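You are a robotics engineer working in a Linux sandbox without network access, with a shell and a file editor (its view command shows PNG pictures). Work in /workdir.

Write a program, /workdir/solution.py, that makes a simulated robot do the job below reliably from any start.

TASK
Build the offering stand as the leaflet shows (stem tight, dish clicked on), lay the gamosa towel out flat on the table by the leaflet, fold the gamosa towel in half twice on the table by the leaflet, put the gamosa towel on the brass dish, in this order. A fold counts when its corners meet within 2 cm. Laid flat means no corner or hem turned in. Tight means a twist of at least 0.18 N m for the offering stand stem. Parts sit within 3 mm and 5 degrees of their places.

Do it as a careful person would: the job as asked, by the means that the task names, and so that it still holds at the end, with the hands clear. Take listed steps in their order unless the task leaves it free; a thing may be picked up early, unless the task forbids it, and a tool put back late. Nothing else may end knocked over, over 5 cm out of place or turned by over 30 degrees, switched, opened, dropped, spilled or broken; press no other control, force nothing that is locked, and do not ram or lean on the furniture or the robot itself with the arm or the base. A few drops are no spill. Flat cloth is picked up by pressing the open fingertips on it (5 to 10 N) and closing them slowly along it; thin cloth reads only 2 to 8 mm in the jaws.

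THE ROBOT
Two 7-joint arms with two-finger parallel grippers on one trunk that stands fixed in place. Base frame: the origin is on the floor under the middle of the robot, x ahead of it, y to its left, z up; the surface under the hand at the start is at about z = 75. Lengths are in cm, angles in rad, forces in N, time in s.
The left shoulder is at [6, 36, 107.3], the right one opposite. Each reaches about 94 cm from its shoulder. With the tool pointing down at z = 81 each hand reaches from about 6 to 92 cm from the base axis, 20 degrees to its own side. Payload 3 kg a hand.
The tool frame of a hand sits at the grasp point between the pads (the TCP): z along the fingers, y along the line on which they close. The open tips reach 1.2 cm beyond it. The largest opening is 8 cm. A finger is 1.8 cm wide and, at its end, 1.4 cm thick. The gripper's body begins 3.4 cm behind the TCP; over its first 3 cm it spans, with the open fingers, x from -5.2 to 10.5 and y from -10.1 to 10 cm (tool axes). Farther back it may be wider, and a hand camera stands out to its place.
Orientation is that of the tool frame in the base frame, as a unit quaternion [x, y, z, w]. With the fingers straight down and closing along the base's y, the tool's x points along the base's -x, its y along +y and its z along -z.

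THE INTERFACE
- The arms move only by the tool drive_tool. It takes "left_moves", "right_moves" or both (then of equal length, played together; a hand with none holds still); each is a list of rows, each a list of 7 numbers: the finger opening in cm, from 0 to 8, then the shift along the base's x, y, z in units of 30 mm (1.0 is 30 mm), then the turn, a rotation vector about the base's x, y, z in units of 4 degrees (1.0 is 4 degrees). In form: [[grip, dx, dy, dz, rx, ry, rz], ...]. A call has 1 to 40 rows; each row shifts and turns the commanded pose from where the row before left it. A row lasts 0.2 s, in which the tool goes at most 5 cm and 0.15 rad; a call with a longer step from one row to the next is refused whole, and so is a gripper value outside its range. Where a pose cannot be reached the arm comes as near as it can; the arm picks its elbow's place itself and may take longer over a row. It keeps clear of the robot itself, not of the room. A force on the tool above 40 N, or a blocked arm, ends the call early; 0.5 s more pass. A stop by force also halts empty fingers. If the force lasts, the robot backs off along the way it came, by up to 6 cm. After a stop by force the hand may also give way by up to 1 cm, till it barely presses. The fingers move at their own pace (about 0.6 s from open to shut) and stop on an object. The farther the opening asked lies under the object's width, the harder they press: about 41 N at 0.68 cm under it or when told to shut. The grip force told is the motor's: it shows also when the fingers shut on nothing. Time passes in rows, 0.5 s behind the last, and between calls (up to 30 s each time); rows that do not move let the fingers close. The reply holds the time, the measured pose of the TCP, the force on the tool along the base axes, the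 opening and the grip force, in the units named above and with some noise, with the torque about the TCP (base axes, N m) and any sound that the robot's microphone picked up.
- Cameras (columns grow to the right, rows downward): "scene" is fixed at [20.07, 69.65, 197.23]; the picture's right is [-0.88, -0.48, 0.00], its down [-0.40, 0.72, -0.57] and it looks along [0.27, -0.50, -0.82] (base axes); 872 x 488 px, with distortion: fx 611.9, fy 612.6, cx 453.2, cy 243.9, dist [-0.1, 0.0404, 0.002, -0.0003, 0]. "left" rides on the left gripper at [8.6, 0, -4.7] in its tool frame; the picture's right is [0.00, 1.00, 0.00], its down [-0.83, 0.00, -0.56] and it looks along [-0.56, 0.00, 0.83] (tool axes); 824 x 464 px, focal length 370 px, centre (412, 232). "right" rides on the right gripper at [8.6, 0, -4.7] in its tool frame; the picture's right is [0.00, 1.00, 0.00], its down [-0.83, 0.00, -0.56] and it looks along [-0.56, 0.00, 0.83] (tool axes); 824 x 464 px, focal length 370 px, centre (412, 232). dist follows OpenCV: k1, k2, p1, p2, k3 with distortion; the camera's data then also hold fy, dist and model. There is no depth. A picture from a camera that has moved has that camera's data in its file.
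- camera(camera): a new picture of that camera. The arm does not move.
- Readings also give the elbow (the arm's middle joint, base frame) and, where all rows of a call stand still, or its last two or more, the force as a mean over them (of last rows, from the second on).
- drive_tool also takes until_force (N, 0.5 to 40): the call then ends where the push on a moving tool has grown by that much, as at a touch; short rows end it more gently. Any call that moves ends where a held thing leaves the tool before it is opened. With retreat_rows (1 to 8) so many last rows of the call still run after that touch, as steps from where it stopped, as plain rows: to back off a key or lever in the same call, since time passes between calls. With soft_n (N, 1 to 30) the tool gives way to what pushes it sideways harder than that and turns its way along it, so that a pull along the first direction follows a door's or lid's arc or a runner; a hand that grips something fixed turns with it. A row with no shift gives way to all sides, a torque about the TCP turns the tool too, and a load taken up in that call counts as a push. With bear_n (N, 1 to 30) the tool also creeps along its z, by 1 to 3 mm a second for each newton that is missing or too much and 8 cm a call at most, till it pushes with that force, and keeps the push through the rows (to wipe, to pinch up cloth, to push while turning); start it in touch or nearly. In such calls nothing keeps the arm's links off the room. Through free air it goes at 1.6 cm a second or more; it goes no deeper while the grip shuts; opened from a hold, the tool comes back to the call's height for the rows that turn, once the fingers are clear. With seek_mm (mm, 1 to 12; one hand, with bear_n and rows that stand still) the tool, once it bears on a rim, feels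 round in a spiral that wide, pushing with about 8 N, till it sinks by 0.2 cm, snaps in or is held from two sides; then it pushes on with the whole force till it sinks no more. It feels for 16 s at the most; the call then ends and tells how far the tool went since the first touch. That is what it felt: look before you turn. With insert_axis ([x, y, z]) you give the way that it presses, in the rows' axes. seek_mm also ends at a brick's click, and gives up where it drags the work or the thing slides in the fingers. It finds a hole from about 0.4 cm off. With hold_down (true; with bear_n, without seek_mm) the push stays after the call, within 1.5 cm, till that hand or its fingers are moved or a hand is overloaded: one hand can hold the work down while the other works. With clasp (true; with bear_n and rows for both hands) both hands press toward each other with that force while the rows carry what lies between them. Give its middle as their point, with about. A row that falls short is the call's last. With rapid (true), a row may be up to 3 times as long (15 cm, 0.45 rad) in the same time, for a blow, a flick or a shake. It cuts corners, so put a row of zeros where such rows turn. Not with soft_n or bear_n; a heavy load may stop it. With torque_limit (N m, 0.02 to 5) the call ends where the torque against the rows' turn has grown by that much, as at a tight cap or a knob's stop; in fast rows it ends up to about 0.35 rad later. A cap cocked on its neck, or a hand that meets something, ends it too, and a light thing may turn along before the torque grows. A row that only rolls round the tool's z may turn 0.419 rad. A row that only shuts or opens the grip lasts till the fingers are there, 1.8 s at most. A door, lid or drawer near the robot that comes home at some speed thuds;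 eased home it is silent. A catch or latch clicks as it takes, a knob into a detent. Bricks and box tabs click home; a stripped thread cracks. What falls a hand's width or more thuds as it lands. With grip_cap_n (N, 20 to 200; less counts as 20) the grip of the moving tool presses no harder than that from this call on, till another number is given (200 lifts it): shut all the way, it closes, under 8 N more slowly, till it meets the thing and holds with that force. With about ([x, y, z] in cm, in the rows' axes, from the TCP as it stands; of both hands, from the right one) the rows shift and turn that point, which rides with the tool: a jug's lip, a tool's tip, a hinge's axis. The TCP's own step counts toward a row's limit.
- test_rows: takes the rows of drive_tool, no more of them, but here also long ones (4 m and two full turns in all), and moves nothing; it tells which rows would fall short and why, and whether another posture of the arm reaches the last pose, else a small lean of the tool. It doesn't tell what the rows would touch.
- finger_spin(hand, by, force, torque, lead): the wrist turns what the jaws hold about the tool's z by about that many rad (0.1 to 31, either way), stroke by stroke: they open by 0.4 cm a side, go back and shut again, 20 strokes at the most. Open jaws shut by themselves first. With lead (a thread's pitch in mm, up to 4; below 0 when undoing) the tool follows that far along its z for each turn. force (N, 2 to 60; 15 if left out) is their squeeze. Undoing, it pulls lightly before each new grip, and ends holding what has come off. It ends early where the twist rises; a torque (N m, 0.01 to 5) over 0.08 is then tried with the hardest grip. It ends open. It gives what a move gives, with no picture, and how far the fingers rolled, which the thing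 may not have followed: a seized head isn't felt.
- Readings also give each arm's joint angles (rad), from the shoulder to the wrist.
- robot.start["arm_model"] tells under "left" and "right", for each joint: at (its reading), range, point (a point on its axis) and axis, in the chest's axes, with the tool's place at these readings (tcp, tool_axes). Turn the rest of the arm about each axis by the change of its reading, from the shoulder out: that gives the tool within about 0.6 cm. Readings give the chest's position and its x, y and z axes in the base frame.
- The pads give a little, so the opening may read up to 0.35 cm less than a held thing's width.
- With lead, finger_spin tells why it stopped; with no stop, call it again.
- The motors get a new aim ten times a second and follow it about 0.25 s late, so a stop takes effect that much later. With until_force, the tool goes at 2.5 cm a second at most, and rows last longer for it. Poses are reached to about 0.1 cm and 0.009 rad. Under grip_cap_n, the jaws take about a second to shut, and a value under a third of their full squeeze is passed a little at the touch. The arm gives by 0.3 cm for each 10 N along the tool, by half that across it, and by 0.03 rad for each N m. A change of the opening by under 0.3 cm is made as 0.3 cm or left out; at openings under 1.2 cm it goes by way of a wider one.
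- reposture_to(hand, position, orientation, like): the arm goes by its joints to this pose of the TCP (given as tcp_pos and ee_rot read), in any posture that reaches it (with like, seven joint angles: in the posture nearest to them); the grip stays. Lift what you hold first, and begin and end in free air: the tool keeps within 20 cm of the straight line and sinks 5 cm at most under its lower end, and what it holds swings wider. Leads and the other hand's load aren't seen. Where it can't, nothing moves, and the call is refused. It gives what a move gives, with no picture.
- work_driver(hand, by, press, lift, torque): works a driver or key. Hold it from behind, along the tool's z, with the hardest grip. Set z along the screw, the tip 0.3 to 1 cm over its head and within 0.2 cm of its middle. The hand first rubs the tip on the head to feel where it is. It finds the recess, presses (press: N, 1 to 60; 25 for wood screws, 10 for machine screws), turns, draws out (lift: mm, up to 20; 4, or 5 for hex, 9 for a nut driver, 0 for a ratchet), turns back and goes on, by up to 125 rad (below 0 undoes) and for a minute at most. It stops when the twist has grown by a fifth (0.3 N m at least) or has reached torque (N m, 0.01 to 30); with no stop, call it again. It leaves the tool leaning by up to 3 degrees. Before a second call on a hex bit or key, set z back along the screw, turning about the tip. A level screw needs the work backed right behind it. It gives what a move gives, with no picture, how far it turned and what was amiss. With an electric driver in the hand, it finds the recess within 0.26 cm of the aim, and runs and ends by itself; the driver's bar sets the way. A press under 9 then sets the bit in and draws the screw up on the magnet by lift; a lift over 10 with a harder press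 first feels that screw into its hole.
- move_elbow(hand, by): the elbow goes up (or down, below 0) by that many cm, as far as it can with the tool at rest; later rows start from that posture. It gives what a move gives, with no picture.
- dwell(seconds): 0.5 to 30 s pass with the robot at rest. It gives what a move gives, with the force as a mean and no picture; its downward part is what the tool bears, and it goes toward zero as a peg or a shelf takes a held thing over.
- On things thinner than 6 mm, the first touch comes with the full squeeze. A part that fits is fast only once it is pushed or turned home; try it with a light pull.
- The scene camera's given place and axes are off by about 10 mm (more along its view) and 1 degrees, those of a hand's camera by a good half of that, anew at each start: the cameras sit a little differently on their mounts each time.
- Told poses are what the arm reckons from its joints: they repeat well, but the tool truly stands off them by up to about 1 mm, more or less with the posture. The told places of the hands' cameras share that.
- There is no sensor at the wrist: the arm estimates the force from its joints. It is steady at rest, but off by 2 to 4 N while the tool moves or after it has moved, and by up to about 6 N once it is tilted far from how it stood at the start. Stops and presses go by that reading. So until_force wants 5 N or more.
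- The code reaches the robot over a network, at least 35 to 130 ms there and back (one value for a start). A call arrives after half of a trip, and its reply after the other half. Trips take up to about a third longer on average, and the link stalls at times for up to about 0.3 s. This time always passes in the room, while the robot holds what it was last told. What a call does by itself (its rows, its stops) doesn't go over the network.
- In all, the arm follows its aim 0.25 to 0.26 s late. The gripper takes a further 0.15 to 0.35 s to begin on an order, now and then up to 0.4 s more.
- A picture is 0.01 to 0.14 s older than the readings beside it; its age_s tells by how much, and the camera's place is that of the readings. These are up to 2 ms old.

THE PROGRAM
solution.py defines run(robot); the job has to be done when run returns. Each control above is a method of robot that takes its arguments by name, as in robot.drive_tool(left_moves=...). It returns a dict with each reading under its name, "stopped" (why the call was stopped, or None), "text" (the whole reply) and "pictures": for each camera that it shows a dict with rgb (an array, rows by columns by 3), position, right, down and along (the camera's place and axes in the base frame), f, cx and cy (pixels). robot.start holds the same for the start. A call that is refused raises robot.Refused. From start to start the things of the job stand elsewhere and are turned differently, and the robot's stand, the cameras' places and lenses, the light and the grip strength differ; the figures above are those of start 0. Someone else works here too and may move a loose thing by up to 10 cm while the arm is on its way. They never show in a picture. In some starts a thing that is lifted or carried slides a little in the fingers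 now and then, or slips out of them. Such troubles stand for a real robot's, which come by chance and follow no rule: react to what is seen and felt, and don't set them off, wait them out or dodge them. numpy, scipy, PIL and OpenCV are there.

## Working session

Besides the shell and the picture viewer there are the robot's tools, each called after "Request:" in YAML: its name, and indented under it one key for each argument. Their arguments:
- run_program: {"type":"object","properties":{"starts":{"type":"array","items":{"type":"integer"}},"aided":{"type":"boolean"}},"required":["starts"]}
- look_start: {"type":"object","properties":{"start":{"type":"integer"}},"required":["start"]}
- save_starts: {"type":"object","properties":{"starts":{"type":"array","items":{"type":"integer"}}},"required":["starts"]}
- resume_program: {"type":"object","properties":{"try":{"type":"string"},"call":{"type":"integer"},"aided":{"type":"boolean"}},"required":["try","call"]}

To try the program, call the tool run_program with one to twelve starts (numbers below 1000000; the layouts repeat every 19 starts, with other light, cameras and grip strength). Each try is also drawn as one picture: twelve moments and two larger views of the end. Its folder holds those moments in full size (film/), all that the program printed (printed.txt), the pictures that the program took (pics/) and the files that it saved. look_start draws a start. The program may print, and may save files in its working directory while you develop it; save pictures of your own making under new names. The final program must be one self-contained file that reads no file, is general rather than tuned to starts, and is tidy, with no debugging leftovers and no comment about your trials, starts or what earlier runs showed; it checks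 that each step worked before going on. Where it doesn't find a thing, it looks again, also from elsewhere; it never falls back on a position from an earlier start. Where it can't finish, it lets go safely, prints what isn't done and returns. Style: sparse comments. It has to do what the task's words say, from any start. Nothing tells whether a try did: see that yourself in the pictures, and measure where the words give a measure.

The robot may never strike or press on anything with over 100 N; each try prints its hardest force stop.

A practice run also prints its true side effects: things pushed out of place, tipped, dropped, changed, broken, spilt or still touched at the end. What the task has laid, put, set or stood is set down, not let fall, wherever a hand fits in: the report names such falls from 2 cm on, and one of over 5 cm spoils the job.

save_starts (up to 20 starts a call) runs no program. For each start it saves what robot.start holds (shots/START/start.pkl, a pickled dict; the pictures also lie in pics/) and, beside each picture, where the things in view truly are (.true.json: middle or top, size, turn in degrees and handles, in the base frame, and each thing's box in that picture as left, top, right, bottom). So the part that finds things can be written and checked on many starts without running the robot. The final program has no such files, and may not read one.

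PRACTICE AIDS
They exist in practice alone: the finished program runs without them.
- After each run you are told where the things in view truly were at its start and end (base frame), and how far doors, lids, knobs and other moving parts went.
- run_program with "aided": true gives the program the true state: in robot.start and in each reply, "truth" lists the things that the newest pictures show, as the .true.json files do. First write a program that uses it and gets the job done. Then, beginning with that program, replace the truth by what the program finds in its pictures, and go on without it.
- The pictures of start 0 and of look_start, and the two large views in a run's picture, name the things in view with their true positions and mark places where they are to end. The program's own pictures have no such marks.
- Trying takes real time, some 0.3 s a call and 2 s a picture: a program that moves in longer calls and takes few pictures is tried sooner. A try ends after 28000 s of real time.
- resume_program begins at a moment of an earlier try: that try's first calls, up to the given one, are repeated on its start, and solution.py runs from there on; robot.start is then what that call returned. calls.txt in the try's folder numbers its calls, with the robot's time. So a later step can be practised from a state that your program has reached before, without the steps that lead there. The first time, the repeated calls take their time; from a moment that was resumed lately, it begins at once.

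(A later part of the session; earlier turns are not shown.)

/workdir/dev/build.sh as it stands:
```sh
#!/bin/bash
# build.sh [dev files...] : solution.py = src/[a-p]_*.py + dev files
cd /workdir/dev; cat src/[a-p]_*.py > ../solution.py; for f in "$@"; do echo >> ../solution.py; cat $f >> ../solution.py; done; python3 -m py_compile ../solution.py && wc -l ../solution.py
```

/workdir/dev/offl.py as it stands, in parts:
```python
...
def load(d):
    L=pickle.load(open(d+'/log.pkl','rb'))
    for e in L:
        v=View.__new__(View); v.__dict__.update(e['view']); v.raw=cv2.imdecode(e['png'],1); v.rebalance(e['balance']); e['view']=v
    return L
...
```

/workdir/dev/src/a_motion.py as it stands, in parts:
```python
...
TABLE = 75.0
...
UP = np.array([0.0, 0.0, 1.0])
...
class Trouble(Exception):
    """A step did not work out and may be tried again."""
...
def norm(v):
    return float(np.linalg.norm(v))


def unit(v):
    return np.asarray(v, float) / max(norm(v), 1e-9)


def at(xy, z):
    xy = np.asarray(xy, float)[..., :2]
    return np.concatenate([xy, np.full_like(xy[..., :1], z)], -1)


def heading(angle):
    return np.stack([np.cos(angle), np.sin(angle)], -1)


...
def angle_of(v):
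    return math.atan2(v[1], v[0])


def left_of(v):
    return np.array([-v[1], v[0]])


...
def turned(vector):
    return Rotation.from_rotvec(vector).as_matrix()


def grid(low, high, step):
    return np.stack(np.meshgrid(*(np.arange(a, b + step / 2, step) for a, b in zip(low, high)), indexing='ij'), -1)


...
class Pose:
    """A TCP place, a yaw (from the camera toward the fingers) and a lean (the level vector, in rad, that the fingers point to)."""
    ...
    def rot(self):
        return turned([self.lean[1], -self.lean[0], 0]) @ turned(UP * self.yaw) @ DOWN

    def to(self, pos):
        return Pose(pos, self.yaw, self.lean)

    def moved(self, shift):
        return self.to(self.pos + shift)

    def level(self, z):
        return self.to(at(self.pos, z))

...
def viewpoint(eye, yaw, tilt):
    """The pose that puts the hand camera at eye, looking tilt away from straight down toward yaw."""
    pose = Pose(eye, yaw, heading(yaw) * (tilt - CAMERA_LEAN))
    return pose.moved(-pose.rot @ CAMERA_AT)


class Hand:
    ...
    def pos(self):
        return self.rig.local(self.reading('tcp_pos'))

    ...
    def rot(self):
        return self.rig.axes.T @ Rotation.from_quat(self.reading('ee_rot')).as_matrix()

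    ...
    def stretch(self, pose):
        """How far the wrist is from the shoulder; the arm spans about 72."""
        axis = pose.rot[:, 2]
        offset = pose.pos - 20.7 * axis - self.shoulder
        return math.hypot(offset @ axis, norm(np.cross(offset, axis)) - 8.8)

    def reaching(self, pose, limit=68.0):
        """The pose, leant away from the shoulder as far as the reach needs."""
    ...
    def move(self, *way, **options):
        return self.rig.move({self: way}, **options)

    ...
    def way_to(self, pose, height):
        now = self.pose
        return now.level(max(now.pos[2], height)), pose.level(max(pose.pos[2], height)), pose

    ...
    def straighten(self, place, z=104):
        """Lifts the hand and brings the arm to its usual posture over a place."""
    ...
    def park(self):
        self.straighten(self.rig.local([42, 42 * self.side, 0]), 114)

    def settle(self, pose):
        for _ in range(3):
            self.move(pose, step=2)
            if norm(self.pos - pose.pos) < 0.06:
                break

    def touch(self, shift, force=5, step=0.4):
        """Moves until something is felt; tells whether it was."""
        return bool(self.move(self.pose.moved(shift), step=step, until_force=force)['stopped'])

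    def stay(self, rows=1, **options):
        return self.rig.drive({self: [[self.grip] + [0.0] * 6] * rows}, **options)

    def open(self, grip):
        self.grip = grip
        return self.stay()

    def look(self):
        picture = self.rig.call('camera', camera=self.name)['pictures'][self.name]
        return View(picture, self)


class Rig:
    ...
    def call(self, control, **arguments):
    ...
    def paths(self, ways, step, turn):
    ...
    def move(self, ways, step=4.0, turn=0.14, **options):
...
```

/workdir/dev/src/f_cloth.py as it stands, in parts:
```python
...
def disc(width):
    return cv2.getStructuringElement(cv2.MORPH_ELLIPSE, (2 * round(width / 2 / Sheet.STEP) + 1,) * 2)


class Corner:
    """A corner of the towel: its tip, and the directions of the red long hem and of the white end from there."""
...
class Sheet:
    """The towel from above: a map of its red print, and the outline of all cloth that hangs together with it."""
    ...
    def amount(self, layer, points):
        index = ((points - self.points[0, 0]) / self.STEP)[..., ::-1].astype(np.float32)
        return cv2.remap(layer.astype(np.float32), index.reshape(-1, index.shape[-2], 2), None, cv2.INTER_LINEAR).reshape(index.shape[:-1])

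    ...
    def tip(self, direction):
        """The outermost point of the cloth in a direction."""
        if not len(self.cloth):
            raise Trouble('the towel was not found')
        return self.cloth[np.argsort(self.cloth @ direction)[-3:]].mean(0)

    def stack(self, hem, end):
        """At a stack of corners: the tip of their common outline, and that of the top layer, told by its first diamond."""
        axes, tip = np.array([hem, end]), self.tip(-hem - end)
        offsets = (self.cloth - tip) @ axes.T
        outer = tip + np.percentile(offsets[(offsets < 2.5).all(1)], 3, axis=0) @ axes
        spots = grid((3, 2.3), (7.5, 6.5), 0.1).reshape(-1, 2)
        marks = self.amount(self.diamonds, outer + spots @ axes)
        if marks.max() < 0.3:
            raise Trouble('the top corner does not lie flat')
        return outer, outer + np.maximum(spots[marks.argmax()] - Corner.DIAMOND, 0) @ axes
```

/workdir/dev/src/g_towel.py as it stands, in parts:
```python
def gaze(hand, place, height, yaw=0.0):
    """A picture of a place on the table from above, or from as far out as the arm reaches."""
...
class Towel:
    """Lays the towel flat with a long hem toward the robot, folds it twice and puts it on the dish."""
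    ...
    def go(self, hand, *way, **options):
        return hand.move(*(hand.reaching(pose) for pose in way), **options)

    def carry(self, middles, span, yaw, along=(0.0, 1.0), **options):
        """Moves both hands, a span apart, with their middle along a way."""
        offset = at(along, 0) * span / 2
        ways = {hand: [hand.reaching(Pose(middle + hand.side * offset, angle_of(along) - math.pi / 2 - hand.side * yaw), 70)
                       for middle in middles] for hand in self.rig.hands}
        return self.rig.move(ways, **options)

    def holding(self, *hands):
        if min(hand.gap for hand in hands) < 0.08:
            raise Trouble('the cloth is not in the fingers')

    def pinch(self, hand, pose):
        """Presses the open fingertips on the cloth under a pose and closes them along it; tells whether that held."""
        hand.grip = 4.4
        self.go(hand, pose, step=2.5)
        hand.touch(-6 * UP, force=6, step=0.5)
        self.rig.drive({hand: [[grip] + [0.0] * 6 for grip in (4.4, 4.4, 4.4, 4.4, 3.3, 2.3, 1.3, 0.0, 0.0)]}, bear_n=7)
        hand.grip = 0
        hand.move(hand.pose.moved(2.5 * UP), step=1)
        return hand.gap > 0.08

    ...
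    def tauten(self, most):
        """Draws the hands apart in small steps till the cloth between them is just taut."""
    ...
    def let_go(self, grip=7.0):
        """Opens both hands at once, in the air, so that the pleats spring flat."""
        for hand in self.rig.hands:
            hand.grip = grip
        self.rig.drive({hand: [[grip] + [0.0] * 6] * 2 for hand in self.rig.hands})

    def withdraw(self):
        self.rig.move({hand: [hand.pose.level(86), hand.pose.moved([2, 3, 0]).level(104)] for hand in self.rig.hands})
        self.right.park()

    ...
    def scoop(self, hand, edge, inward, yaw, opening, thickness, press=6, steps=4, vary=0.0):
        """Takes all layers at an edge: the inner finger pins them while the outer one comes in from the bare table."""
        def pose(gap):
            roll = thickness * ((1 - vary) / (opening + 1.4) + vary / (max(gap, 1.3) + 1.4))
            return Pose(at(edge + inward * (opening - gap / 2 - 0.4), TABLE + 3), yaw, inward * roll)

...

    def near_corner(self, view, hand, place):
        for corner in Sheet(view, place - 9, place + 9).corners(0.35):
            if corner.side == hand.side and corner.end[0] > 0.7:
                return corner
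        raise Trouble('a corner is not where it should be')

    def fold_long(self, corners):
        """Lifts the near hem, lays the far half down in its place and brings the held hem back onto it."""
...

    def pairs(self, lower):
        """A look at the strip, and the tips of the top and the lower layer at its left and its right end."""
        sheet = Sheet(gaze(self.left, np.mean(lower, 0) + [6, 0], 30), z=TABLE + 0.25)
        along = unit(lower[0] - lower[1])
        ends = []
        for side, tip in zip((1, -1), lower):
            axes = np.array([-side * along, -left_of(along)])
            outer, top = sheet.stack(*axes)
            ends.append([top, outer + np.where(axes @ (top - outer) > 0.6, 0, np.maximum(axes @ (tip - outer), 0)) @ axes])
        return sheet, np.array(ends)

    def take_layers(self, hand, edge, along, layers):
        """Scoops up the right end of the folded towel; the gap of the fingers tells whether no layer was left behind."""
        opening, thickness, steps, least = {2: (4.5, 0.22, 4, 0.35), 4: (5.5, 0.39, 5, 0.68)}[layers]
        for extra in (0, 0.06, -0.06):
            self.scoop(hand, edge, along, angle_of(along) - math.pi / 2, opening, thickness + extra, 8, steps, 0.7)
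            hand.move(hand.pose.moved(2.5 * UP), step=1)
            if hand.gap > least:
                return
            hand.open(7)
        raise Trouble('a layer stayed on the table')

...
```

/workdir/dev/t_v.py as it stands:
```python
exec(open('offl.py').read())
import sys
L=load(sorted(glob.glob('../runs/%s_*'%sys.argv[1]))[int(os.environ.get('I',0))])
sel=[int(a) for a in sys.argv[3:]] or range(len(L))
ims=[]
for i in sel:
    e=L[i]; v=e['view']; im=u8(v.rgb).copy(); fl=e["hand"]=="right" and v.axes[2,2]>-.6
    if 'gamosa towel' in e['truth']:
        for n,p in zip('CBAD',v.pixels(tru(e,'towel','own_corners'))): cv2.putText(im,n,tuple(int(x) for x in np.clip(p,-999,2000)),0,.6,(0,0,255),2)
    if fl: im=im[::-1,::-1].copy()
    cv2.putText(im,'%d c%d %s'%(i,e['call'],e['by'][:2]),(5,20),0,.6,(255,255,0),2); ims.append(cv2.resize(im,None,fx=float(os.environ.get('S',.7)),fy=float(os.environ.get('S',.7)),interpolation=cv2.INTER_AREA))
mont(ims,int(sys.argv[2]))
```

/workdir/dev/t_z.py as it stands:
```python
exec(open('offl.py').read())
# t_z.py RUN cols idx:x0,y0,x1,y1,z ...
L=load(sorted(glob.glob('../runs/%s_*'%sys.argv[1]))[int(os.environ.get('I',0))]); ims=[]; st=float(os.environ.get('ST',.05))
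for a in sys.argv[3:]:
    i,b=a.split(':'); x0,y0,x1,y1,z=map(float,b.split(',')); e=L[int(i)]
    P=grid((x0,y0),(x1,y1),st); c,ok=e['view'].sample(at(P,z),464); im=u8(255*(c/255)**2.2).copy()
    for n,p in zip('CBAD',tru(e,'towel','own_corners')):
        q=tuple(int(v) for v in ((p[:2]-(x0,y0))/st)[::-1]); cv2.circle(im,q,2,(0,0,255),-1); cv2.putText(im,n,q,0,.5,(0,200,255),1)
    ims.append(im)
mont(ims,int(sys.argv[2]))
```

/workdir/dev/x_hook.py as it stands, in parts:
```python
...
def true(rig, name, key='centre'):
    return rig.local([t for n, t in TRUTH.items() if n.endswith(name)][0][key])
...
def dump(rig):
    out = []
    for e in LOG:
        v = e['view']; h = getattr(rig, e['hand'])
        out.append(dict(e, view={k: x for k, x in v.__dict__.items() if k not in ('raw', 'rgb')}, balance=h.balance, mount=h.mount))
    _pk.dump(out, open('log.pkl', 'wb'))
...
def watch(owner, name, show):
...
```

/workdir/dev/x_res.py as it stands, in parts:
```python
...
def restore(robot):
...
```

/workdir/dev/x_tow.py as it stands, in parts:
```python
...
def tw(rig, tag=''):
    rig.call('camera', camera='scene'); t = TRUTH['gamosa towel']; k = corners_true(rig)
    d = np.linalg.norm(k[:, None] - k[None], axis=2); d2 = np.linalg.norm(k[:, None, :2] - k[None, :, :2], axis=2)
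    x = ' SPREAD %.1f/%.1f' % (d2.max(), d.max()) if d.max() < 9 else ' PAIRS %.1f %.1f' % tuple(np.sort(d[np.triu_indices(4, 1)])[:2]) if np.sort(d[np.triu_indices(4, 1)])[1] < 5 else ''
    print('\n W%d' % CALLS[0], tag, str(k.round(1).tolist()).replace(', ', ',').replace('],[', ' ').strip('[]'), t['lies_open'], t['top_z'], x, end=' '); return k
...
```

Request:
resume_program:
  try: "077_start100"
  call: 311
  aided: true

```text
start 100: the program ran to its end; ended at 541 s after 31 calls; force stops 0; side effects: none; picture: runs/084_start100/film.png
truly, at the start (base frame, cm): offering stand foot middle [61.0, -39.9, 80.3], turned -91.0 degrees; petal ring middle [43.5, -27.0, 75.6], turned 20.0 degrees; silver collar middle [43.2, -37.3, 76.0], turned -3.0 degrees; offering stand stem middle [45.6, -47.0, 77.5], turned -105.0 degrees; brass dish middle [59.0, -14.0, 76.7], turned -90.0 degrees; gamosa towel middle [52.5, 16.8, 76.9], its own corners [[46.2, 20.7, 76.1], [46.1, 7.8, 78.3], [55.0, 2.1, 76.1], [58.4, 21.9, 75.1]], 28% lying open; table by the leaflet top [59.5, -10.0, 75.0], turned -90.0 degrees; brass dish top [59.0, -14.0, 76.5], turned -90.0 degrees
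truly, at the end (base frame, cm): offering stand foot middle [61.0, -40.3, 80.3], turned -83.0 degrees; petal ring middle [60.9, -40.3, 82.0], turned 30.0 degrees; silver collar middle [60.9, -40.3, 83.6], turned 5.0 degrees; brass dish middle [61.0, -40.3, 91.7], turned -123.0 degrees; gamosa towel middle [52.1, 4.3, 76.1], its own corners [[51.8, 16.3, 75.1], [52.0, 16.5, 75.9], [46.7, 15.3, 75.1], [49.5, 10.7, 75.1]], 28% lying open; table by the leaflet top [59.5, -10.0, 75.0], turned -90.0 degrees; brass dish top [61.0, -40.3, 91.5], turned -123.0 degrees; offering stand leaflet middle [85.0, -10.0, 88.3], turned -90.0 degrees

 W1  4.4,-1.4,75.2 6.4,39.7,75.1 6.3,39.8,75.2 5.0,-0.3,75.3 0.51 76.4  PAIRS 0.2 1.3 out6.3,40.2 top6.3,40.1 out4.3,-1.8 top4.4,-1.3 ends [[[6.3, 40.1], [6.4, 39.7]], [[4.4, -1.3], [4.4, -1.4]]] crease [18.7  18.63]
gap 1.08

 W14 lift 7.1,3.3,75.3 7.6,35.6,75.1 7.5,35.7,75.2 7.7,4.7,75.3 0.39 84.5  PAIRS 0.2 1.5 gap 1.03

 W18 hang 13.9,34.5,75.5 15.0,35.1,75.7 10.6,35.1,77.2 12.3,34.2,79.9 0.09 99.9  SPREAD 4.4/5.1 
 W21 mid 12.9,30.0,75.1 14.2,33.6,75.6 9.0,31.6,75.1 12.8,27.0,75.1 0.2 89.0  SPREAD 6.7/6.8 
 W24 down 14.3,25.8,75.1 14.5,26.0,75.9 9.3,24.8,75.1 12.0,20.2,75.1 0.27 81.0  SPREAD 6.3/6.4 
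 W28 open 14.3,25.8,75.1 14.5,26.0,75.9 9.2,24.8,75.1 12.0,20.2,75.1 0.28 78.9  SPREAD 6.3/6.4
```

```bash
cd /workdir/dev; S=.6 python3 t_v.py 084 3 1 2 3 4 5 6 7 8
```

```text
(no output)
```

View /workdir/tmp/a.png

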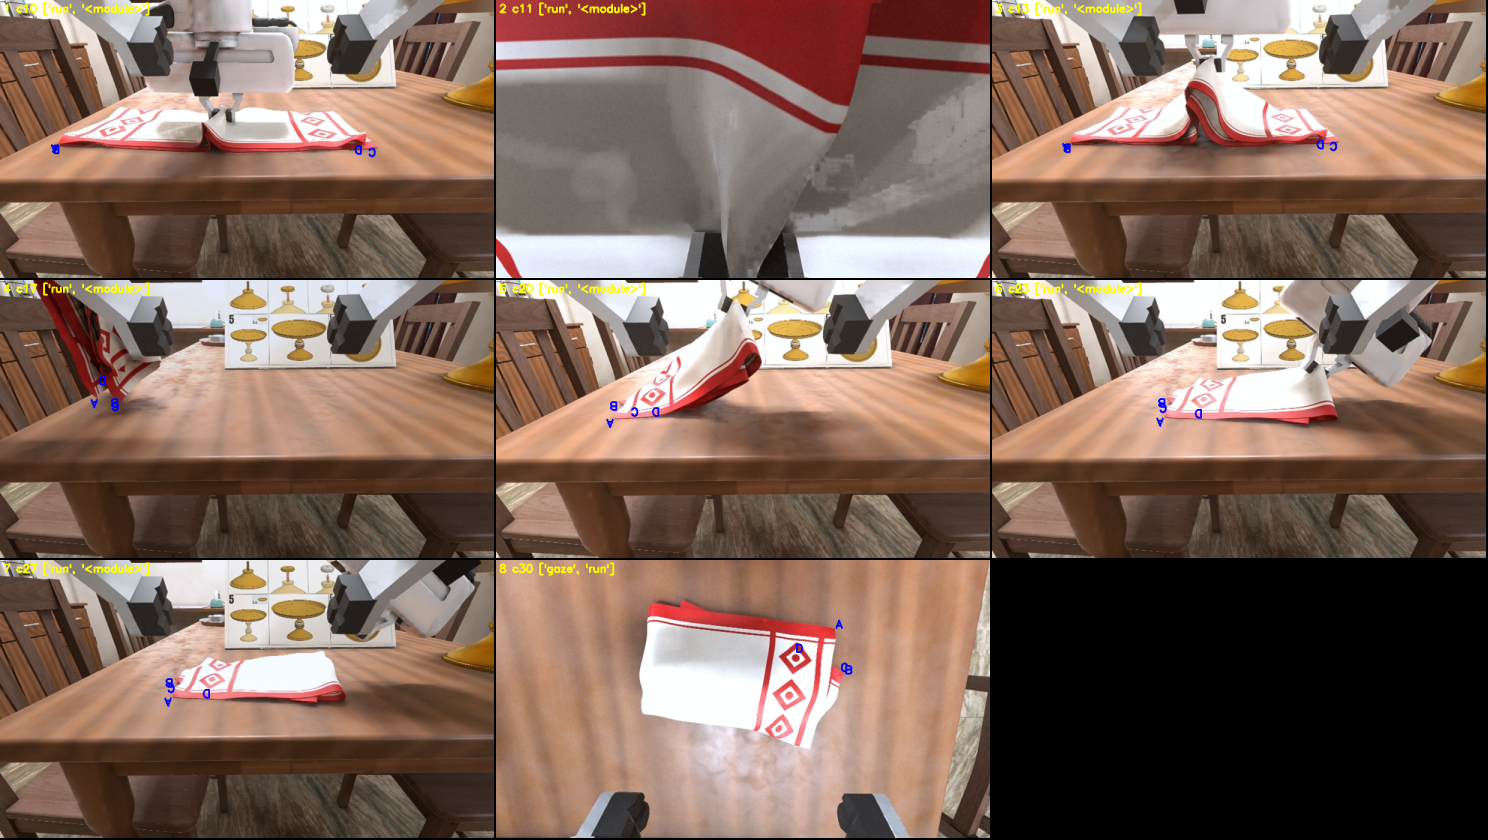

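```bash
cd /workdir; python3 - <<'EOF'
import json,glob
for s in range(19):
    f=sorted(glob.glob(f'shots/{s}/pics/*scene*.true.json'))[0]; T=json.load(open(f))
    T=T if isinstance(T,list) else T.get('things',T)
    t=[t for t in T if t['name'].startswith('table')][0]
    k=[k for k in t if isinstance(t[k],list)][0]
    print(s, round(t[k][0]-22,1), t[k][1], end=' | ')
print([t for t in T if 'towel' in t['name']])
EOF
sed -n 335,342p runs/083_start100/calls.txt
```

```text
0 52.5 0.0 | 1 47.5 -5.0 | 2 42.5 0.0 | 3 52.5 0.0 | 4 37.5 -5.0 | 5 37.5 -10.0 | 6 47.5 -5.0 | 7 32.5 -5.0 | 8 32.5 0.0 | 9 27.5 -5.0 | 10 32.5 0.0 | 11 44.8 -10.3 | 12 52.5 0.0 | 13 37.5 10.0 | 14 52.5 0.0 | 15 27.5 -5.0 | 16 37.5 0.0 | 17 27.5 -5.0 | 18 47.5 -5.0 | [{'name': 'gamosa towel', 'centre': [62.5, 21.8, 76.9], 'corners': [[54.3, 16.9, 75.5], [65.0, 7.1, 76.1], [72.6, 19.8, 76.0], [61.1, 32.3, 76.1]], 'top_z': 81.8, 'own_corners': [[56.2, 25.7, 76.1], [56.1, 12.8, 78.3], [65.0, 7.1, 76.1], [68.4, 26.9, 75.1]], 'lies_open': 0.28, 'box': [389, 267, 460, 329]}]
335 537.8 s camera
336 540.5 s drive_tool
337 540.6 s camera
338 542.3 s drive_tool
339 542.4 s camera
340 542.6 s test_rows
341 545.4 s drive_tool
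342 548.4 s reposture_to
```

```bash
cd /workdir/dev; cp src/g_towel.py /workdir/tmp/g_towel_083.py; python3 - <<'EOF'
s=open('src/g_towel.py').read()
i=s.index('    def near_corner('); j=s.index('    def pairs(')
s=s[:i]+'''    def fold_long(self, marks):
        """Lifts the towel by the two ends of its middle line, so that the halves hang together, and drags it down again."""
        near, along = self.near, unit(marks[0] - marks[1])
        for hand, mark in zip(self.rig.hands, marks):
            yaw = angle_of(hand.side * along)
            hand.grip = 8
            self.go(hand, *hand.way_to(Pose(at(mark, TABLE + 13), yaw), 0))
            mark = Sheet(hand.look(), mark - 4, mark + 4).diamond(mark, 1.8)
            if not self.pinch(hand, Pose(at(mark, TABLE + 4), yaw)):
                raise Trouble('the middle of the towel was not caught')
        span = self.tauten(34)
        middle = (self.left.pos + self.right.pos) / 2
        self.carry([at(middle, 90.5)], span - 0.5, -rad(90), along, step=1.5)
        self.carry([np.array([near + 2, 18, 90.5])], span - 0.5, -rad(90), step=1.5)
        span = self.tauten(34)
        self.carry([np.array([near + x, 18, z]) for x, z in ((3, 88), (10, 85.5), (17, 81.5), (20, 80))], span, -rad(90), step=1)
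        self.holding(*self.rig.hands)
        self.let_go(4)
        self.withdraw()
        return [np.array([near + 8, 18 + side * 20.7]) for side in (1, -1)]

'''+s[j:]
s=s.replace("        self.go(hand, pose, step=2.5)\n        hand.touch(-6","        self.go(hand, pose, step=2.5)\n        hand.settle(hand.reaching(pose))\n        hand.touch(-6")
open('src/g_towel.py','w').write(s)
s=open('src/f_cloth.py').read()
s=s.replace('''    def stack(self''','''    def diamond(self, place, reach):
        spots = place + grid((-reach,) * 2, (reach,) * 2, 0.05).reshape(-1, 2)
        marks = self.amount(cv2.GaussianBlur(self.diamonds, (0, 0), 1), spots)
        if marks.max() < 0.25:
            raise Trouble('a diamond of the print is not where it should be')
        return spots[marks.argmax()]

    def stack(self''')
open('src/f_cloth.py','w').write(s)
EOF
cat > x_e1.py <<'EOF'
watch(Sheet, 'diamond', lambda r, s, p, *a: 'dia%s(%s)' % (r, r - p))
def run(robot):
    rig, dish = restore(robot); t = Towel(rig, dish); hand, cam = rig.hands; t.tolerance = 9
    try:
        k = tw(rig)[:, :2]; a, b = (k[1] + k[2]) / 2, (k[0] + k[3]) / 2
        for i in (1, 2): pass
        t.fold_long([a + 4.3 * unit(b - a), b + 4.3 * unit(a - b)])
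        gaze(hand, np.array([17, 18]), 32)
    except Trouble as e: print('TROUBLE', e); tw(rig)
    finally: dump(rig)
watch(Towel, 'carry', lambda r, t, *a, **k: (t.left.look(), tw(t.rig, str(a[0][-1].round(0)))) is None and '')
EOF
./build.sh x_hook.py x_res.py x_tow.py x_e1.py
```

```text
1549 ../solution.py
```

Request:
resume_program:
  try: "061_start100"
  call: 262
  aided: true

```text
start 100: the program ran to its end; ended at 502 s after 41 calls; force stops 0; side effects: none; picture: runs/085_start100/film.png
truly, at the start (base frame, cm): offering stand foot middle [61.0, -39.9, 80.3], turned -91.0 degrees; petal ring middle [43.5, -27.0, 75.6], turned 20.0 degrees; silver collar middle [43.2, -37.3, 76.0], turned -3.0 degrees; offering stand stem middle [45.6, -47.0, 77.5], turned -105.0 degrees; brass dish middle [59.0, -14.0, 76.7], turned -90.0 degrees; gamosa towel middle [52.5, 16.8, 76.9], its own corners [[46.2, 20.7, 76.1], [46.1, 7.8, 78.3], [55.0, 2.1, 76.1], [58.4, 21.9, 75.1]], 28% lying open; table by the leaflet top [59.5, -10.0, 75.0], turned -90.0 degrees; brass dish top [59.0, -14.0, 76.5], turned -90.0 degrees
truly, at the end (base frame, cm): offering stand foot middle [61.0, -40.3, 80.3], turned -83.0 degrees; brass dish middle [61.0, -40.3, 91.7], turned -123.0 degrees; gamosa towel middle [57.5, 8.7, 75.3], its own corners [[51.7, -12.0, 75.1], [51.5, 29.0, 75.1], [50.8, 29.4, 75.8], [50.8, -11.7, 75.3]], 52% lying open; table by the leaflet top [59.5, -10.0, 75.0], turned -90.0 degrees; brass dish top [61.0, -40.3, 91.5], turned -123.0 degrees; offering stand leaflet middle [85.0, -10.0, 88.3], turned -90.0 degrees

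 W1  29.0,-4.0,75.1 30.0,36.9,75.6 3.9,38.5,75.5 2.3,-2.9,75.1 0.99 75.8  dia[16.91 33.25]([ 0.1  -0.15]) p0.22 dia[15.89  0.95]([0.1 0.1]) p0.25 T33.9 f7.2 
 W24 [16. 17. 90.] 15.7,-3.3,77.6 19.4,36.7,77.7 16.3,38.2,77.5 14.8,-3.1,77.5 0.08 90.8  PAIRS 0.9 3.4 
 W27 [ 6. 18. 90.] 5.3,-2.4,77.6 7.8,37.7,77.8 4.5,39.2,77.7 4.5,-2.3,77.5 0.08 90.9  PAIRS 0.8 3.6 T34.1 f6.8 
 W32 [24. 18. 80.] 14.2,-2.5,75.1 13.9,38.6,75.1 13.0,39.1,75.8 13.3,-2.2,75.2 0.43 80.3  PAIRS 1.0 1.2 
 W38 fold_long 14.2,-2.5,75.1 14.0,38.5,75.1 13.3,38.9,75.8 13.3,-2.2,75.3 0.52 76.7  PAIRS 1.0 1.1
```

```bash
cd /workdir/dev; S=.6 python3 t_v.py 085 3
```

```text
(no output)
```

View /workdir/tmp/a.png

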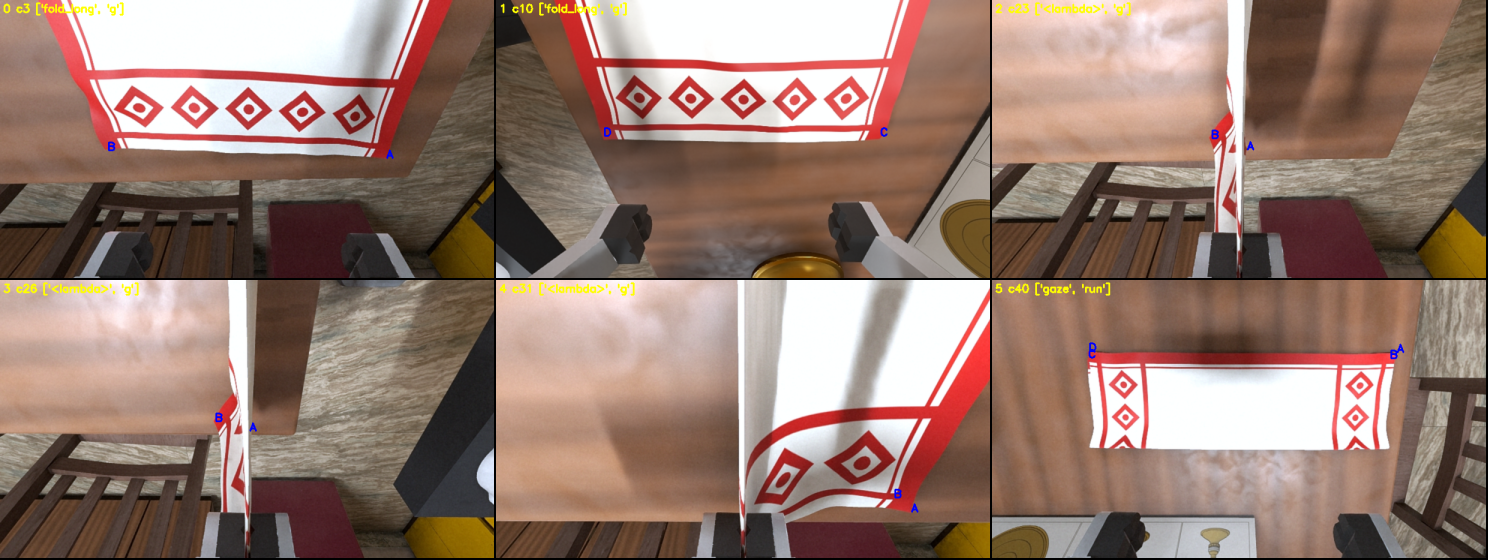

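```bash
cd /workdir/dev; python3 - <<'EOF'
s=open('src/g_towel.py').read()
i=s.index('    def pairs('); j=s.index('    def take_layers(')
s=s[:i]+s[j:]
i=s.index('    def take_layers(')
s=s[:i]+'''    def take_end(self, hand, edge, inward, yaw, layers):
        """Scoops up an end of the folded towel; the gap of the fingers tells whether no layer was left behind."""
        for extra in (0, 0.06, -0.06):
            self.scoop(hand, edge, inward, yaw, 4.5, 0.08 * layers + 0.06 + extra, 8, 4, 0.7)
            hand.move(hand.pose.moved(2.5 * UP), step=1)
            if hand.gap > 0.17 * layers:
                return
            hand.open(7)
        raise Trouble('a layer stayed on the table')

    def check(self, tips, what):
        miss = max(norm(a - b) for a, b in itertools.combinations(tips, 2))
        if miss > self.tolerance:
            raise Trouble(f'the corners {what} are {miss:.1f} cm apart')

    def strip_end(self, sheet, hem):
        """The tips of both layers at an end of the strip: the lower one is as much shorter as the top one is longer."""
        inward = left_of(hem) * np.sign(left_of(hem)[0])
        outer, top = sheet.stack(hem, inward)
        width = (sheet.edge(top + 3 * hem, inward) - top) @ inward
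        lower = outer if (top - outer) @ inward > 0.5 else outer + inward * max(2 * width - self.WIDTH + 0.3, 0)
        return top, lower

    def fold_short(self, middle):
        """Lifts the right end, drags the left half into its place and brings the held end back onto it."""
        hand = self.left
        sheet = Sheet(gaze(hand, middle, 30), z=TABLE + 0.25)
        along = unit(sheet.tip((-1, 1)) - sheet.tip((-1, -1)))
        axes = np.array([-left_of(along), along])
        for hem in (-along, along):
            tips = self.strip_end(sheet, hem)
            self.check(tips, 'of the first fold')
        corner = np.mean(tips, 0)
        edge = sheet.edge(corner + 5.5 * axes[0], -along)
        self.take_end(hand, edge, along, angle_of(axes[0]), 2)
        hold = axes @ (edge - corner) + [0, 3.8]
        x = self.near + 6.5
        y = next((y for y in np.arange(self.dish[1] + 21, 2) if hand.stretch(Pose((x, y, 116.5), 0)) < 72), 2)

        def trace(*way):
            self.go(hand, *(Pose((x, y + ahead, z), 0) for ahead, z in way), step=2)
            self.holding(hand)

        self.go(hand, hand.pose.moved([0, 4, 14]), step=2)
        trace((8, 116.5), (0, 116.5))
        self.rig.call('dwell', seconds=1)
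        trace((1, 114.5), (8, 112), (20, 104), (32, 95), (43, 86.5))
        trace((34, 90), (23, 87))
        lower = self.strip_end(Sheet(hand.look(), (x - 11, y + 2), (x + 12, y + 19), TABLE + 0.25), np.array([0, 1]))
        goal = np.mean(lower, 0) + hold
        self.go(hand, Pose(at(goal + [0, 4], 83), 0), Pose(at(goal, 80.5), 0), step=1.2)
        self.holding(hand)
        hand.open(7)
        hand.park()
        return lower

    def offer(self, lower):
        """Takes the packet by its last crease and draws it over the rim onto the dish."""
        hand, place = self.right, np.mean(lower, 0) + [6.5, 10]
        sheet = Sheet(gaze(hand, place, 28, rad(45)), place - 16, place + 16, TABLE + 0.4)
        along = unit(sheet.tip((-1, 1)) - sheet.tip((-1, -1)))
        tips = sheet.stack(along, -left_of(along))
        self.check([*lower, *tips], 'of the second fold')
        self.take_end(hand, sheet.edge(sheet.cloth.mean(0), along), -along, angle_of(along) + math.pi / 2, 4)
        start, x = hand.pose, self.dish[0]
        self.go(hand, *(start.to(at(start.pos[:2] - along * back, z)) for back, z in ((2, 88), (6, 98))), step=2)
        self.go(hand, Pose((x, self.dish[1] + 26, 110), 0), step=1.5, turn=0.1)
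        self.rig.call('dwell', seconds=1)
        self.go(hand, *(Pose((x, self.dish[1] + y, z), 0) for y, z in ((13, 108.5), (2, 102.5), (-7, 96.5))), step=1.2)
        self.holding(hand)
        hand.open(7)
        hand.move(hand.pose.level(104))
        sheet = Sheet(gaze(hand, self.dish, 45), self.dish - 17, self.dish + 17, self.DISH_FLOOR + 0.4)
        self.check(sheet.stack(np.array([0, -1]), np.array([-1, 0])), 'on the dish')
'''
s=s.replace("        return [np.array([near + 8, 18 + side * 20.7]) for side in (1, -1)]","        return np.array([near + 15, 18])")
open('src/g_towel.py','w').write(s)
EOF
sed -i "/'pairs'/d" x_tow.py; cat >> x_tow.py <<'EOF'
watch(Sheet, 'diamond', lambda r, s, p, *a: 'dia%s' % (r - p))
watch(Towel, 'strip_end', lambda r, t, s, hem: 'low%.1f,%.1f' % tuple(r[1]))
watch(Towel, 'take_end', lambda r, t, h, *a: 'g%.2f' % h.gap)
EOF
cat > x_e1.py <<'EOF'
def run(robot):
    rig, dish = restore(robot); t = Towel(rig, dish); hand, cam = rig.hands; t.tolerance = 9
    try:
        t.offer(t.fold_short(np.array([20, 18])))
    except Trouble as e: print('TROUBLE', e); tw(rig)
    finally: dump(rig)
watch(Towel, 'go', lambda r, t, *a, **k: tw(t.rig, str(a[-1].pos.round(0))) is None and '')
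EOF
./build.sh x_hook.py x_res.py x_tow.py x_e1.py; tail -4 ../runs/085_start100/calls.txt
```

```text
1546 ../solution.py
300 497.9 s reposture_to
301 498.1 s camera
302 501.7 s drive_tool
303 501.8 s camera
```

Request:
resume_program:
  try: "085_start100"
  call: 301
  aided: true

```text
start 100: the program ran to its end; ended at 602 s after 63 calls; force stops 0; side effects: none; picture: runs/086_start100/film.png
truly, at the start (base frame, cm): offering stand foot middle [61.0, -39.9, 80.3], turned -91.0 degrees; petal ring middle [43.5, -27.0, 75.6], turned 20.0 degrees; silver collar middle [43.2, -37.3, 76.0], turned -3.0 degrees; offering stand stem middle [45.6, -47.0, 77.5], turned -105.0 degrees; brass dish middle [59.0, -14.0, 76.7], turned -90.0 degrees; gamosa towel middle [52.5, 16.8, 76.9], its own corners [[46.2, 20.7, 76.1], [46.1, 7.8, 78.3], [55.0, 2.1, 76.1], [58.4, 21.9, 75.1]], 28% lying open; table by the leaflet top [59.5, -10.0, 75.0], turned -90.0 degrees; brass dish top [59.0, -14.0, 76.5], turned -90.0 degrees
truly, at the end (base frame, cm): offering stand foot middle [61.0, -40.3, 80.3], turned -83.0 degrees; brass dish middle [61.0, -40.3, 91.7], turned -123.0 degrees; gamosa towel middle [61.3, -37.7, 92.5], its own corners [[62.7, -25.0, 93.7], [55.3, -24.6, 94.4], [71.0, -31.9, 91.7], [65.9, -31.0, 91.9]], 30% lying open; table by the leaflet top [59.5, -10.0, 75.0], turned -90.0 degrees; brass dish top [61.0, -40.3, 91.5], turned -123.0 degrees
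out13.2,39.0 top13.4,39.0 low13.6,39.0 out13.5,-2.5 top13.6,-2.4 low13.6,-2.5 s0.67 g0.65 
 W13 [19.  5. 92.] 14.9,4.0,90.9 14.0,35.7,75.1 13.4,36.1,75.8 14.5,3.0,92.3 0.39 93.4  PAIRS 1.0 1.8 
 W15 [ 10. -10. 116.] 5.8,-11.4,114.9 5.7,-12.9,76.8 3.7,-11.0,77.1 5.4,-12.4,116.4 0.05 118.2  PAIRS 1.8 2.8 
 W18 [10. 33. 86.] 5.6,31.8,85.1 5.7,-0.9,75.6 3.7,0.1,75.1 5.2,30.8,86.1 0.43 88.9  PAIRS 1.5 2.3 
 W20 [10. 13. 87.] 5.7,11.8,85.5 5.7,-0.9,75.6 3.7,0.1,75.1 5.4,10.8,86.6 0.29 88.0  PAIRS 1.5 2.3 out3.9,-0.9 top5.6,-0.9 low3.9,-0.9 
 W23 [10.  3. 80.] 6.0,1.3,79.1 5.7,-0.9,75.6 3.7,0.1,75.1 5.6,0.4,80.1 0.26 81.2  SPREAD 2.6/5.4 
 W28 fold_short 5.5,-1.3,75.2 5.7,-1.0,75.2 3.7,0.1,75.1 4.9,-1.3,75.4 0.26 77.8  SPREAD 2.3/2.3 out4.7,-1.2 top5.2,-1.2 s0.92 s1.08 g1.03 
 W52 [11. 10. 98.] 11.9,5.4,75.1 12.6,7.7,75.1 4.8,9.9,77.3 8.8,6.3,78.8 0.1 98.8  SPREAD 8.4/8.7 
 W54 [ 24.  -5. 110.] 22.4,1.5,84.9 16.3,-4.4,84.1 30.5,-8.0,90.4 26.5,-4.3,90.8 0.11 110.6  
 W57 [ 24. -38.  96.] 25.2,-15.5,93.7 17.8,-15.1,94.4 33.5,-22.5,91.7 28.4,-21.6,91.9 0.29 96.9  TROUBLE the top corner does not lie flat

 W62  25.2,-15.5,93.7 17.8,-15.1,94.4 33.5,-22.4,91.7 28.4,-21.5,91.9 0.3 95.5
```

```bash
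cd /workdir/dev; python3 t_z.py 086 3 1:0,-5,20,12,75.25 2:0,-5,20,24,75.4 3:12,-44,35,-16,92
```

```text
(no output)
```

View /workdir/tmp/a.png

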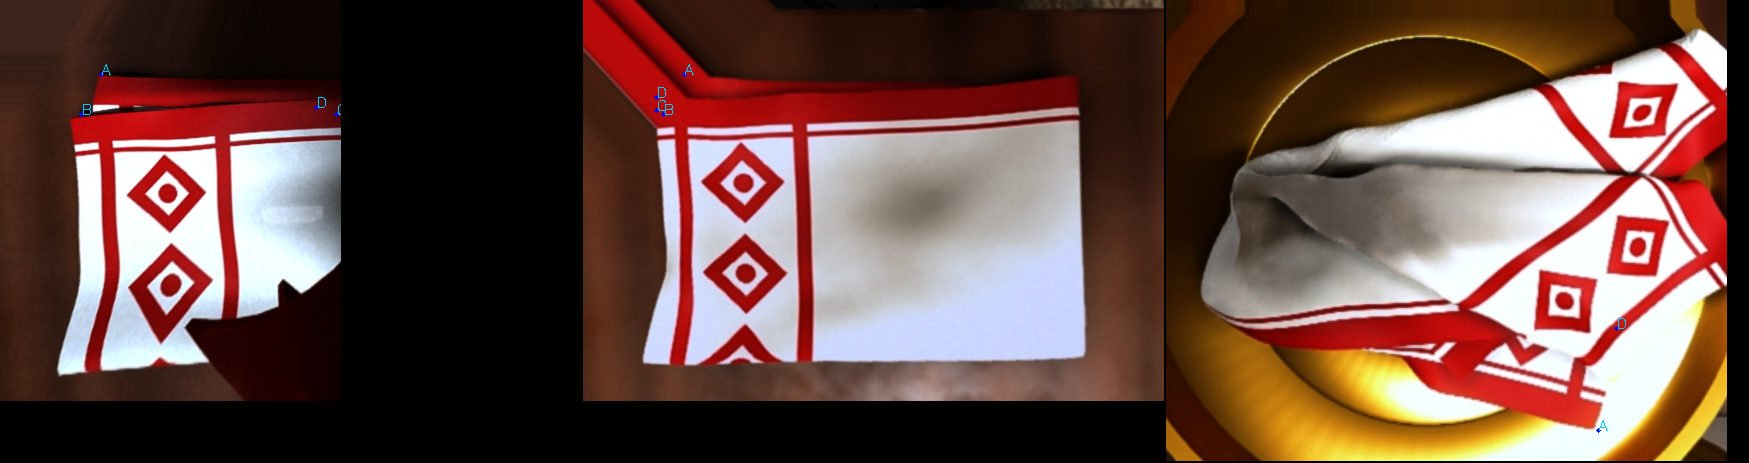

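```bash
cd /workdir/dev
cat > x_e2.py <<'EOF'
def run(robot):
    rig = Rig(robot); hand = rig.right; rig.left.park()
    for o, a in (((27.5, -5), 0), ((32.5, 0), 0), ((37.5, -10), 0), ((37.5, 10), 0), ((52.5, 0), 0), ((51.2, 5.3), -45)):
        rig.origin, rig.axes = at(o, 0), turned(UP * rad(a))
        hand.straighten(np.array([8.0, 2.0]), 104)
        print('\n', o, end=' ')
        for phi in (0, 25):
            for yaw in (90, -90):
                print('| phi', phi, 'yaw', yaw, end=' ')
                for th in (55, 70, 85):
                    g = Pose((-1.5, 2, 75.5), rad(phi + yaw), heading(rad(phi)) * rad(th))
                    pre = g.moved(-5 * g.rot[:, 2])
                    rows = rig.rows(rig.paths({hand: [pre.level(92), pre, g, g.level(85), Pose((8, 2, 104), g.yaw)]}, 25, 0.7))
                    text = robot.test_rows(right_moves=rows[hand])['text']
                    print('x' if 'fall short' in text else 'OK', end=' ')
                    if 'fall short' in text and o[0] == 27.5 and yaw == 90: print('<' + text[:330] + '>')
EOF
./build.sh x_hook.py x_e2.py
```

```text
1526 ../solution.py
```

Request:
run_program:
  starts: [3]
  aided: true

```text
start 3: the program ran to its end; ended at 19 s after 81 calls; force stops 0; side effects: none; picture: runs/087_start3/film.png
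truly, at the start (base frame, cm): offering stand foot middle [73.2, -29.8, 80.3], turned -87.0 degrees; petal ring middle [57.4, -17.4, 75.6], turned -4.0 degrees; silver collar middle [59.5, -28.3, 76.0], turned 0.0 degrees; offering stand stem middle [56.9, -36.8, 77.4], turned -170.0 degrees; brass dish middle [74.0, -4.0, 76.7], turned -90.0 degrees; gamosa towel middle [67.5, 26.8, 76.9], its own corners [[61.2, 30.7, 76.1], [61.1, 17.8, 78.3], [70.0, 12.1, 76.1], [73.4, 31.9, 75.1]], 28% lying open; table by the leaflet top [74.5, 0.0, 75.0], turned -90.0 degrees; brass dish top [74.0, -4.0, 76.5], turned -90.0 degrees
truly, at the end (base frame, cm): offering stand foot middle [73.2, -29.8, 80.3], turned -87.0 degrees; petal ring middle [57.4, -17.4, 75.6], turned -4.0 degrees; brass dish middle [74.0, -4.0, 76.7], turned -90.0 degrees; gamosa towel middle [67.5, 26.8, 76.9], its own corners [[61.2, 30.7, 76.1], [61.1, 17.8, 78.3], [70.0, 12.1, 76.1], [73.4, 31.9, 75.1]], 28% lying open; table by the leaflet top [74.5, 0.0, 75.0], turned -90.0 degrees; brass dish top [74.0, -4.0, 76.5], turned -90.0 degrees

 (27.5, -5) | phi 0 yaw 90 x <right hand would fall short: row 3, 4 (row 3: the arm would meet the robot's body; short by 2.0 cm and 0.0 rad; another posture of the arm reaches the last pose)>
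x <right hand would fall short: row 3, 4, 5 (row 3: the arm would meet the robot's body; short by 5.2 cm and 0.0 rad; another posture of the arm reaches the last pose)>
x <right hand would fall short: row 4, 5, 6 (row 4: the arm would meet the robot's body; short by 8.1 cm and 0.0 rad; another posture of the arm reaches the last pose)>
| phi 0 yaw -90 x x x | phi 25 yaw 90 x <right hand would fall short: row 3, 4 (row 3: the arm would meet the robot's body; short by 1.8 cm and 0.0 rad; another posture of the arm reaches the last pose)>
x <right hand would fall short: row 4, 5, 6 (row 4: the arm would meet the robot's body; short by 5.2 cm and 0.0 rad; another posture of the arm reaches the last pose)>
x <right hand would fall short: row 4, 5, 6 (row 4: the arm would meet the robot's body; short by 8.1 cm and 0.0 rad; another posture of the arm reaches the last pose)>
| phi 25 yaw -90 x x x 
 (32.5, 0) | phi 0 yaw 90 x x x | phi 0 yaw -90 x x x | phi 25 yaw 90 x x x | phi 25 yaw -90 x x x 
 (37.5, -10) | phi 0 yaw 90 OK OK x | phi 0 yaw -90 x x x | phi 25 yaw 90 OK x x | phi 25 yaw -90 x x x 
 (37.5, 10) | phi 0 yaw 90 OK OK x | phi 0 yaw -90 x x x | phi 25 yaw 90 OK OK x | phi 25 yaw -90 x x x 
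 (52.5, 0) | phi 0 yaw 90 OK OK OK | phi 0 yaw -90 OK OK x | phi 25 yaw 90 OK OK OK | phi 25 yaw -90 OK x x 
 (51.2, 5.3) | phi 0 yaw 90 OK OK OK | phi 0 yaw -90 x x x | phi 25 yaw 90 OK OK OK | phi 25 yaw -90 x x x
```

```bash
cd /workdir/dev; python3 - <<'EOF'
s=open('src/g_towel.py').read()
i=s.index('    def offer(')
s=s[:i]+'''    def push_out(self, corner):
        """Pushes the packet by its long crease, turning it, till its corners stand out over the table's edge."""
        hand = self.right
        for _ in range(3):
            turn = rad(55) - angle_of(corner.hem)
            spin = turned(UP * turn)[:2, :2]
            middle = corner.tip + 10.3 * corner.hem + 6.6 * corner.end
            way = heading(angle_of(corner.end) + turn / 2)
            shift = -way * max((middle + spin @ (corner.tip - middle))[0] + 4, 0) / way[0]
            finger = middle + 7.5 * corner.end + np.clip(43 * turn / (norm(shift) + 0.1), -5.5, 5.5) * corner.hem
            start = Pose(at(finger + 1.5 * corner.end, TABLE + 3), angle_of(corner.end))
            hand.grip = 5
            self.go(hand, *hand.way_to(start, 83))
            hand.touch(-3 * UP, step=0.5)
            z = hand.pos[2] + 0.2
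            hand.move(start.level(z), start.to(at(finger, z)),
                      Pose(at(middle + shift + spin @ (finger - middle), z), start.yaw + turn), step=0.4, turn=0.04)
            hand.move(hand.pose.moved([1, 0, 6]))
            corner = Sheet(gaze(hand, middle + shift - [5, 3], 22), middle - 16, middle + 16, TABLE + 0.4).top_corner((1, 0))
            if corner.tip[0] < -3.2:
                return corner
        raise Trouble('the packet did not slide to the edge')

    def clamp(self, corner):
        """Takes the overhanging corners by their faces, coming in along the table's edge."""
        hand, aim = self.right, heading(rad(15))
        spot = corner.tip + unit(aim + corner.inward) * (-0.8 - corner.tip[0]) / unit(aim + corner.inward)[0]
        grasp = Pose(at(spot, TABLE + 2.8), rad(105), aim * rad(60))
        hand.grip = 5
        beside = grasp.moved([-0.5, -7, -2.8])
        hand.move(*hand.way_to(beside, 90))
        hand.move(grasp.moved([0, 0, -2.8]), grasp, step=0.6)
        hand.open(0)
        hand.stay(2)
        if hand.gap < 0.3:
            raise Trouble('not all layers are in the fingers')

    def offer(self, lower):
        """Takes the packet by its corners and draws it over the rim onto the dish."""
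        hand, place = self.right, np.mean(lower, 0) + [6.5, 10]
        sheet = Sheet(gaze(hand, place - [2, 5], 26), place - 16, place + 16, TABLE + 0.4)
        corner = sheet.top_corner((1, 0))
        self.check([*lower, corner.tip], 'of the second fold')
        self.clamp(self.push_out(corner))
        start, (x, y) = hand.pose, self.dish
        self.go(hand, start.moved([2, 0, 7]), Pose((12, start.pos[1], 101), start.yaw), step=1.5, turn=0.1)
        self.go(hand, Pose((x, y + 26, 113), math.pi), step=1.5, turn=0.1)
        self.holding(hand)
        self.go(hand, *(Pose((x, y + ahead, z), math.pi, (0, rad(lean))) for ahead, z, lean in ((12, 111, 0), (1, 103.5, 10), (-8.5, 95.5, 20))), step=1.2)
        self.holding(hand)
        hand.open(4)
        hand.move(hand.pose.moved([0, -3, 4]), hand.pose.level(106), step=1.5)
        sheet = Sheet(gaze(hand, self.dish, 40), self.dish - 17, self.dish + 17, self.DISH_FLOOR + 0.4)
        corner = sheet.top_corner((1, 1))
        self.check([corner.tip, sheet.stack(corner.hem, corner.end)[0]], 'on the dish')
'''
open('src/g_towel.py','w').write(s)
s=open('src/f_cloth.py').read()
s=s.replace('''    def stack(self''','''    def top_corner(self, toward):
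        """The corner of a packet's top layer, told by the two diamonds that run from it roughly toward a direction."""
        marks = cv2.GaussianBlur(self.diamonds, (0, 0), 1)
        peaks = [(marks[i, j], self.points[i, j]) for i, j in np.argwhere((marks == cv2.dilate(marks, disc(3))) & (marks > 0.25))]
        pairs = [(one + other, a, b) for (one, a), (other, b) in itertools.permutations(peaks, 2)
                 if abs(norm(b - a) - 4.55) < 0.6 and (b - a) @ toward > 0]
        if not pairs:
            raise Trouble('the top of the packet does not lie flat')
        score, first, second = max(pairs, key=lambda pair: pair[0])
        end = unit(second - first)
        return Corner(first - Corner.DIAMOND @ [left_of(end), end], left_of(end), end, score)

    def stack(self''')
open('src/f_cloth.py','w').write(s)
EOF
cat >> x_tow.py <<'EOF'
watch(Sheet, 'top_corner', lambda r, *a: 'tc%.1f,%.1f@%.0f:%.2f' % (*r.tip, math.degrees(angle_of(r.hem)), r.score))
watch(Towel, 'clamp', lambda r, t, *a: 'c%.2f' % t.right.gap)
EOF
cat > x_e1.py <<'EOF'
def run(robot):
    rig, dish = restore(robot); t = Towel(rig, dish); cam = rig.left; t.tolerance = 9
    try:
        pose = viewpoint(np.array([-6, 36, 84.]), rad(-85), rad(66)); cam.move(*cam.way_to(pose, 0))
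        t.offer([np.array([5.6, -0.9]), np.array([3.9, -0.9])])
    except Trouble as e: print('TROUBLE', e); tw(rig)
    finally: dump(rig)
watch(Towel, 'go', lambda r, t, *a, **k: (t.left.look(), tw(t.rig, str(a[-1].pos.round(0)))) is None and '')
watch(Towel, 'clamp', lambda r, t, *a, **k: (t.left.look(), t.right.look(), tw(t.rig, 'clamp')) is None and '')
watch(Hand, 'move', lambda r, h, *a, **k: k.get('step') == .6 and (h.rig.left.look(), tw(h.rig, 'under')) is None and '')
EOF
./build.sh x_hook.py x_res.py x_tow.py x_e1.py; sed -n 327,333p ../runs/086_start100/calls.txt
```

```text
1600 ../solution.py
327 539.5 s test_rows
328 542.3 s drive_tool
329 545.3 s reposture_to
330 545.4 s camera
331 548.9 s drive_tool
332 549.0 s camera
333 553.9 s drive_tool
```

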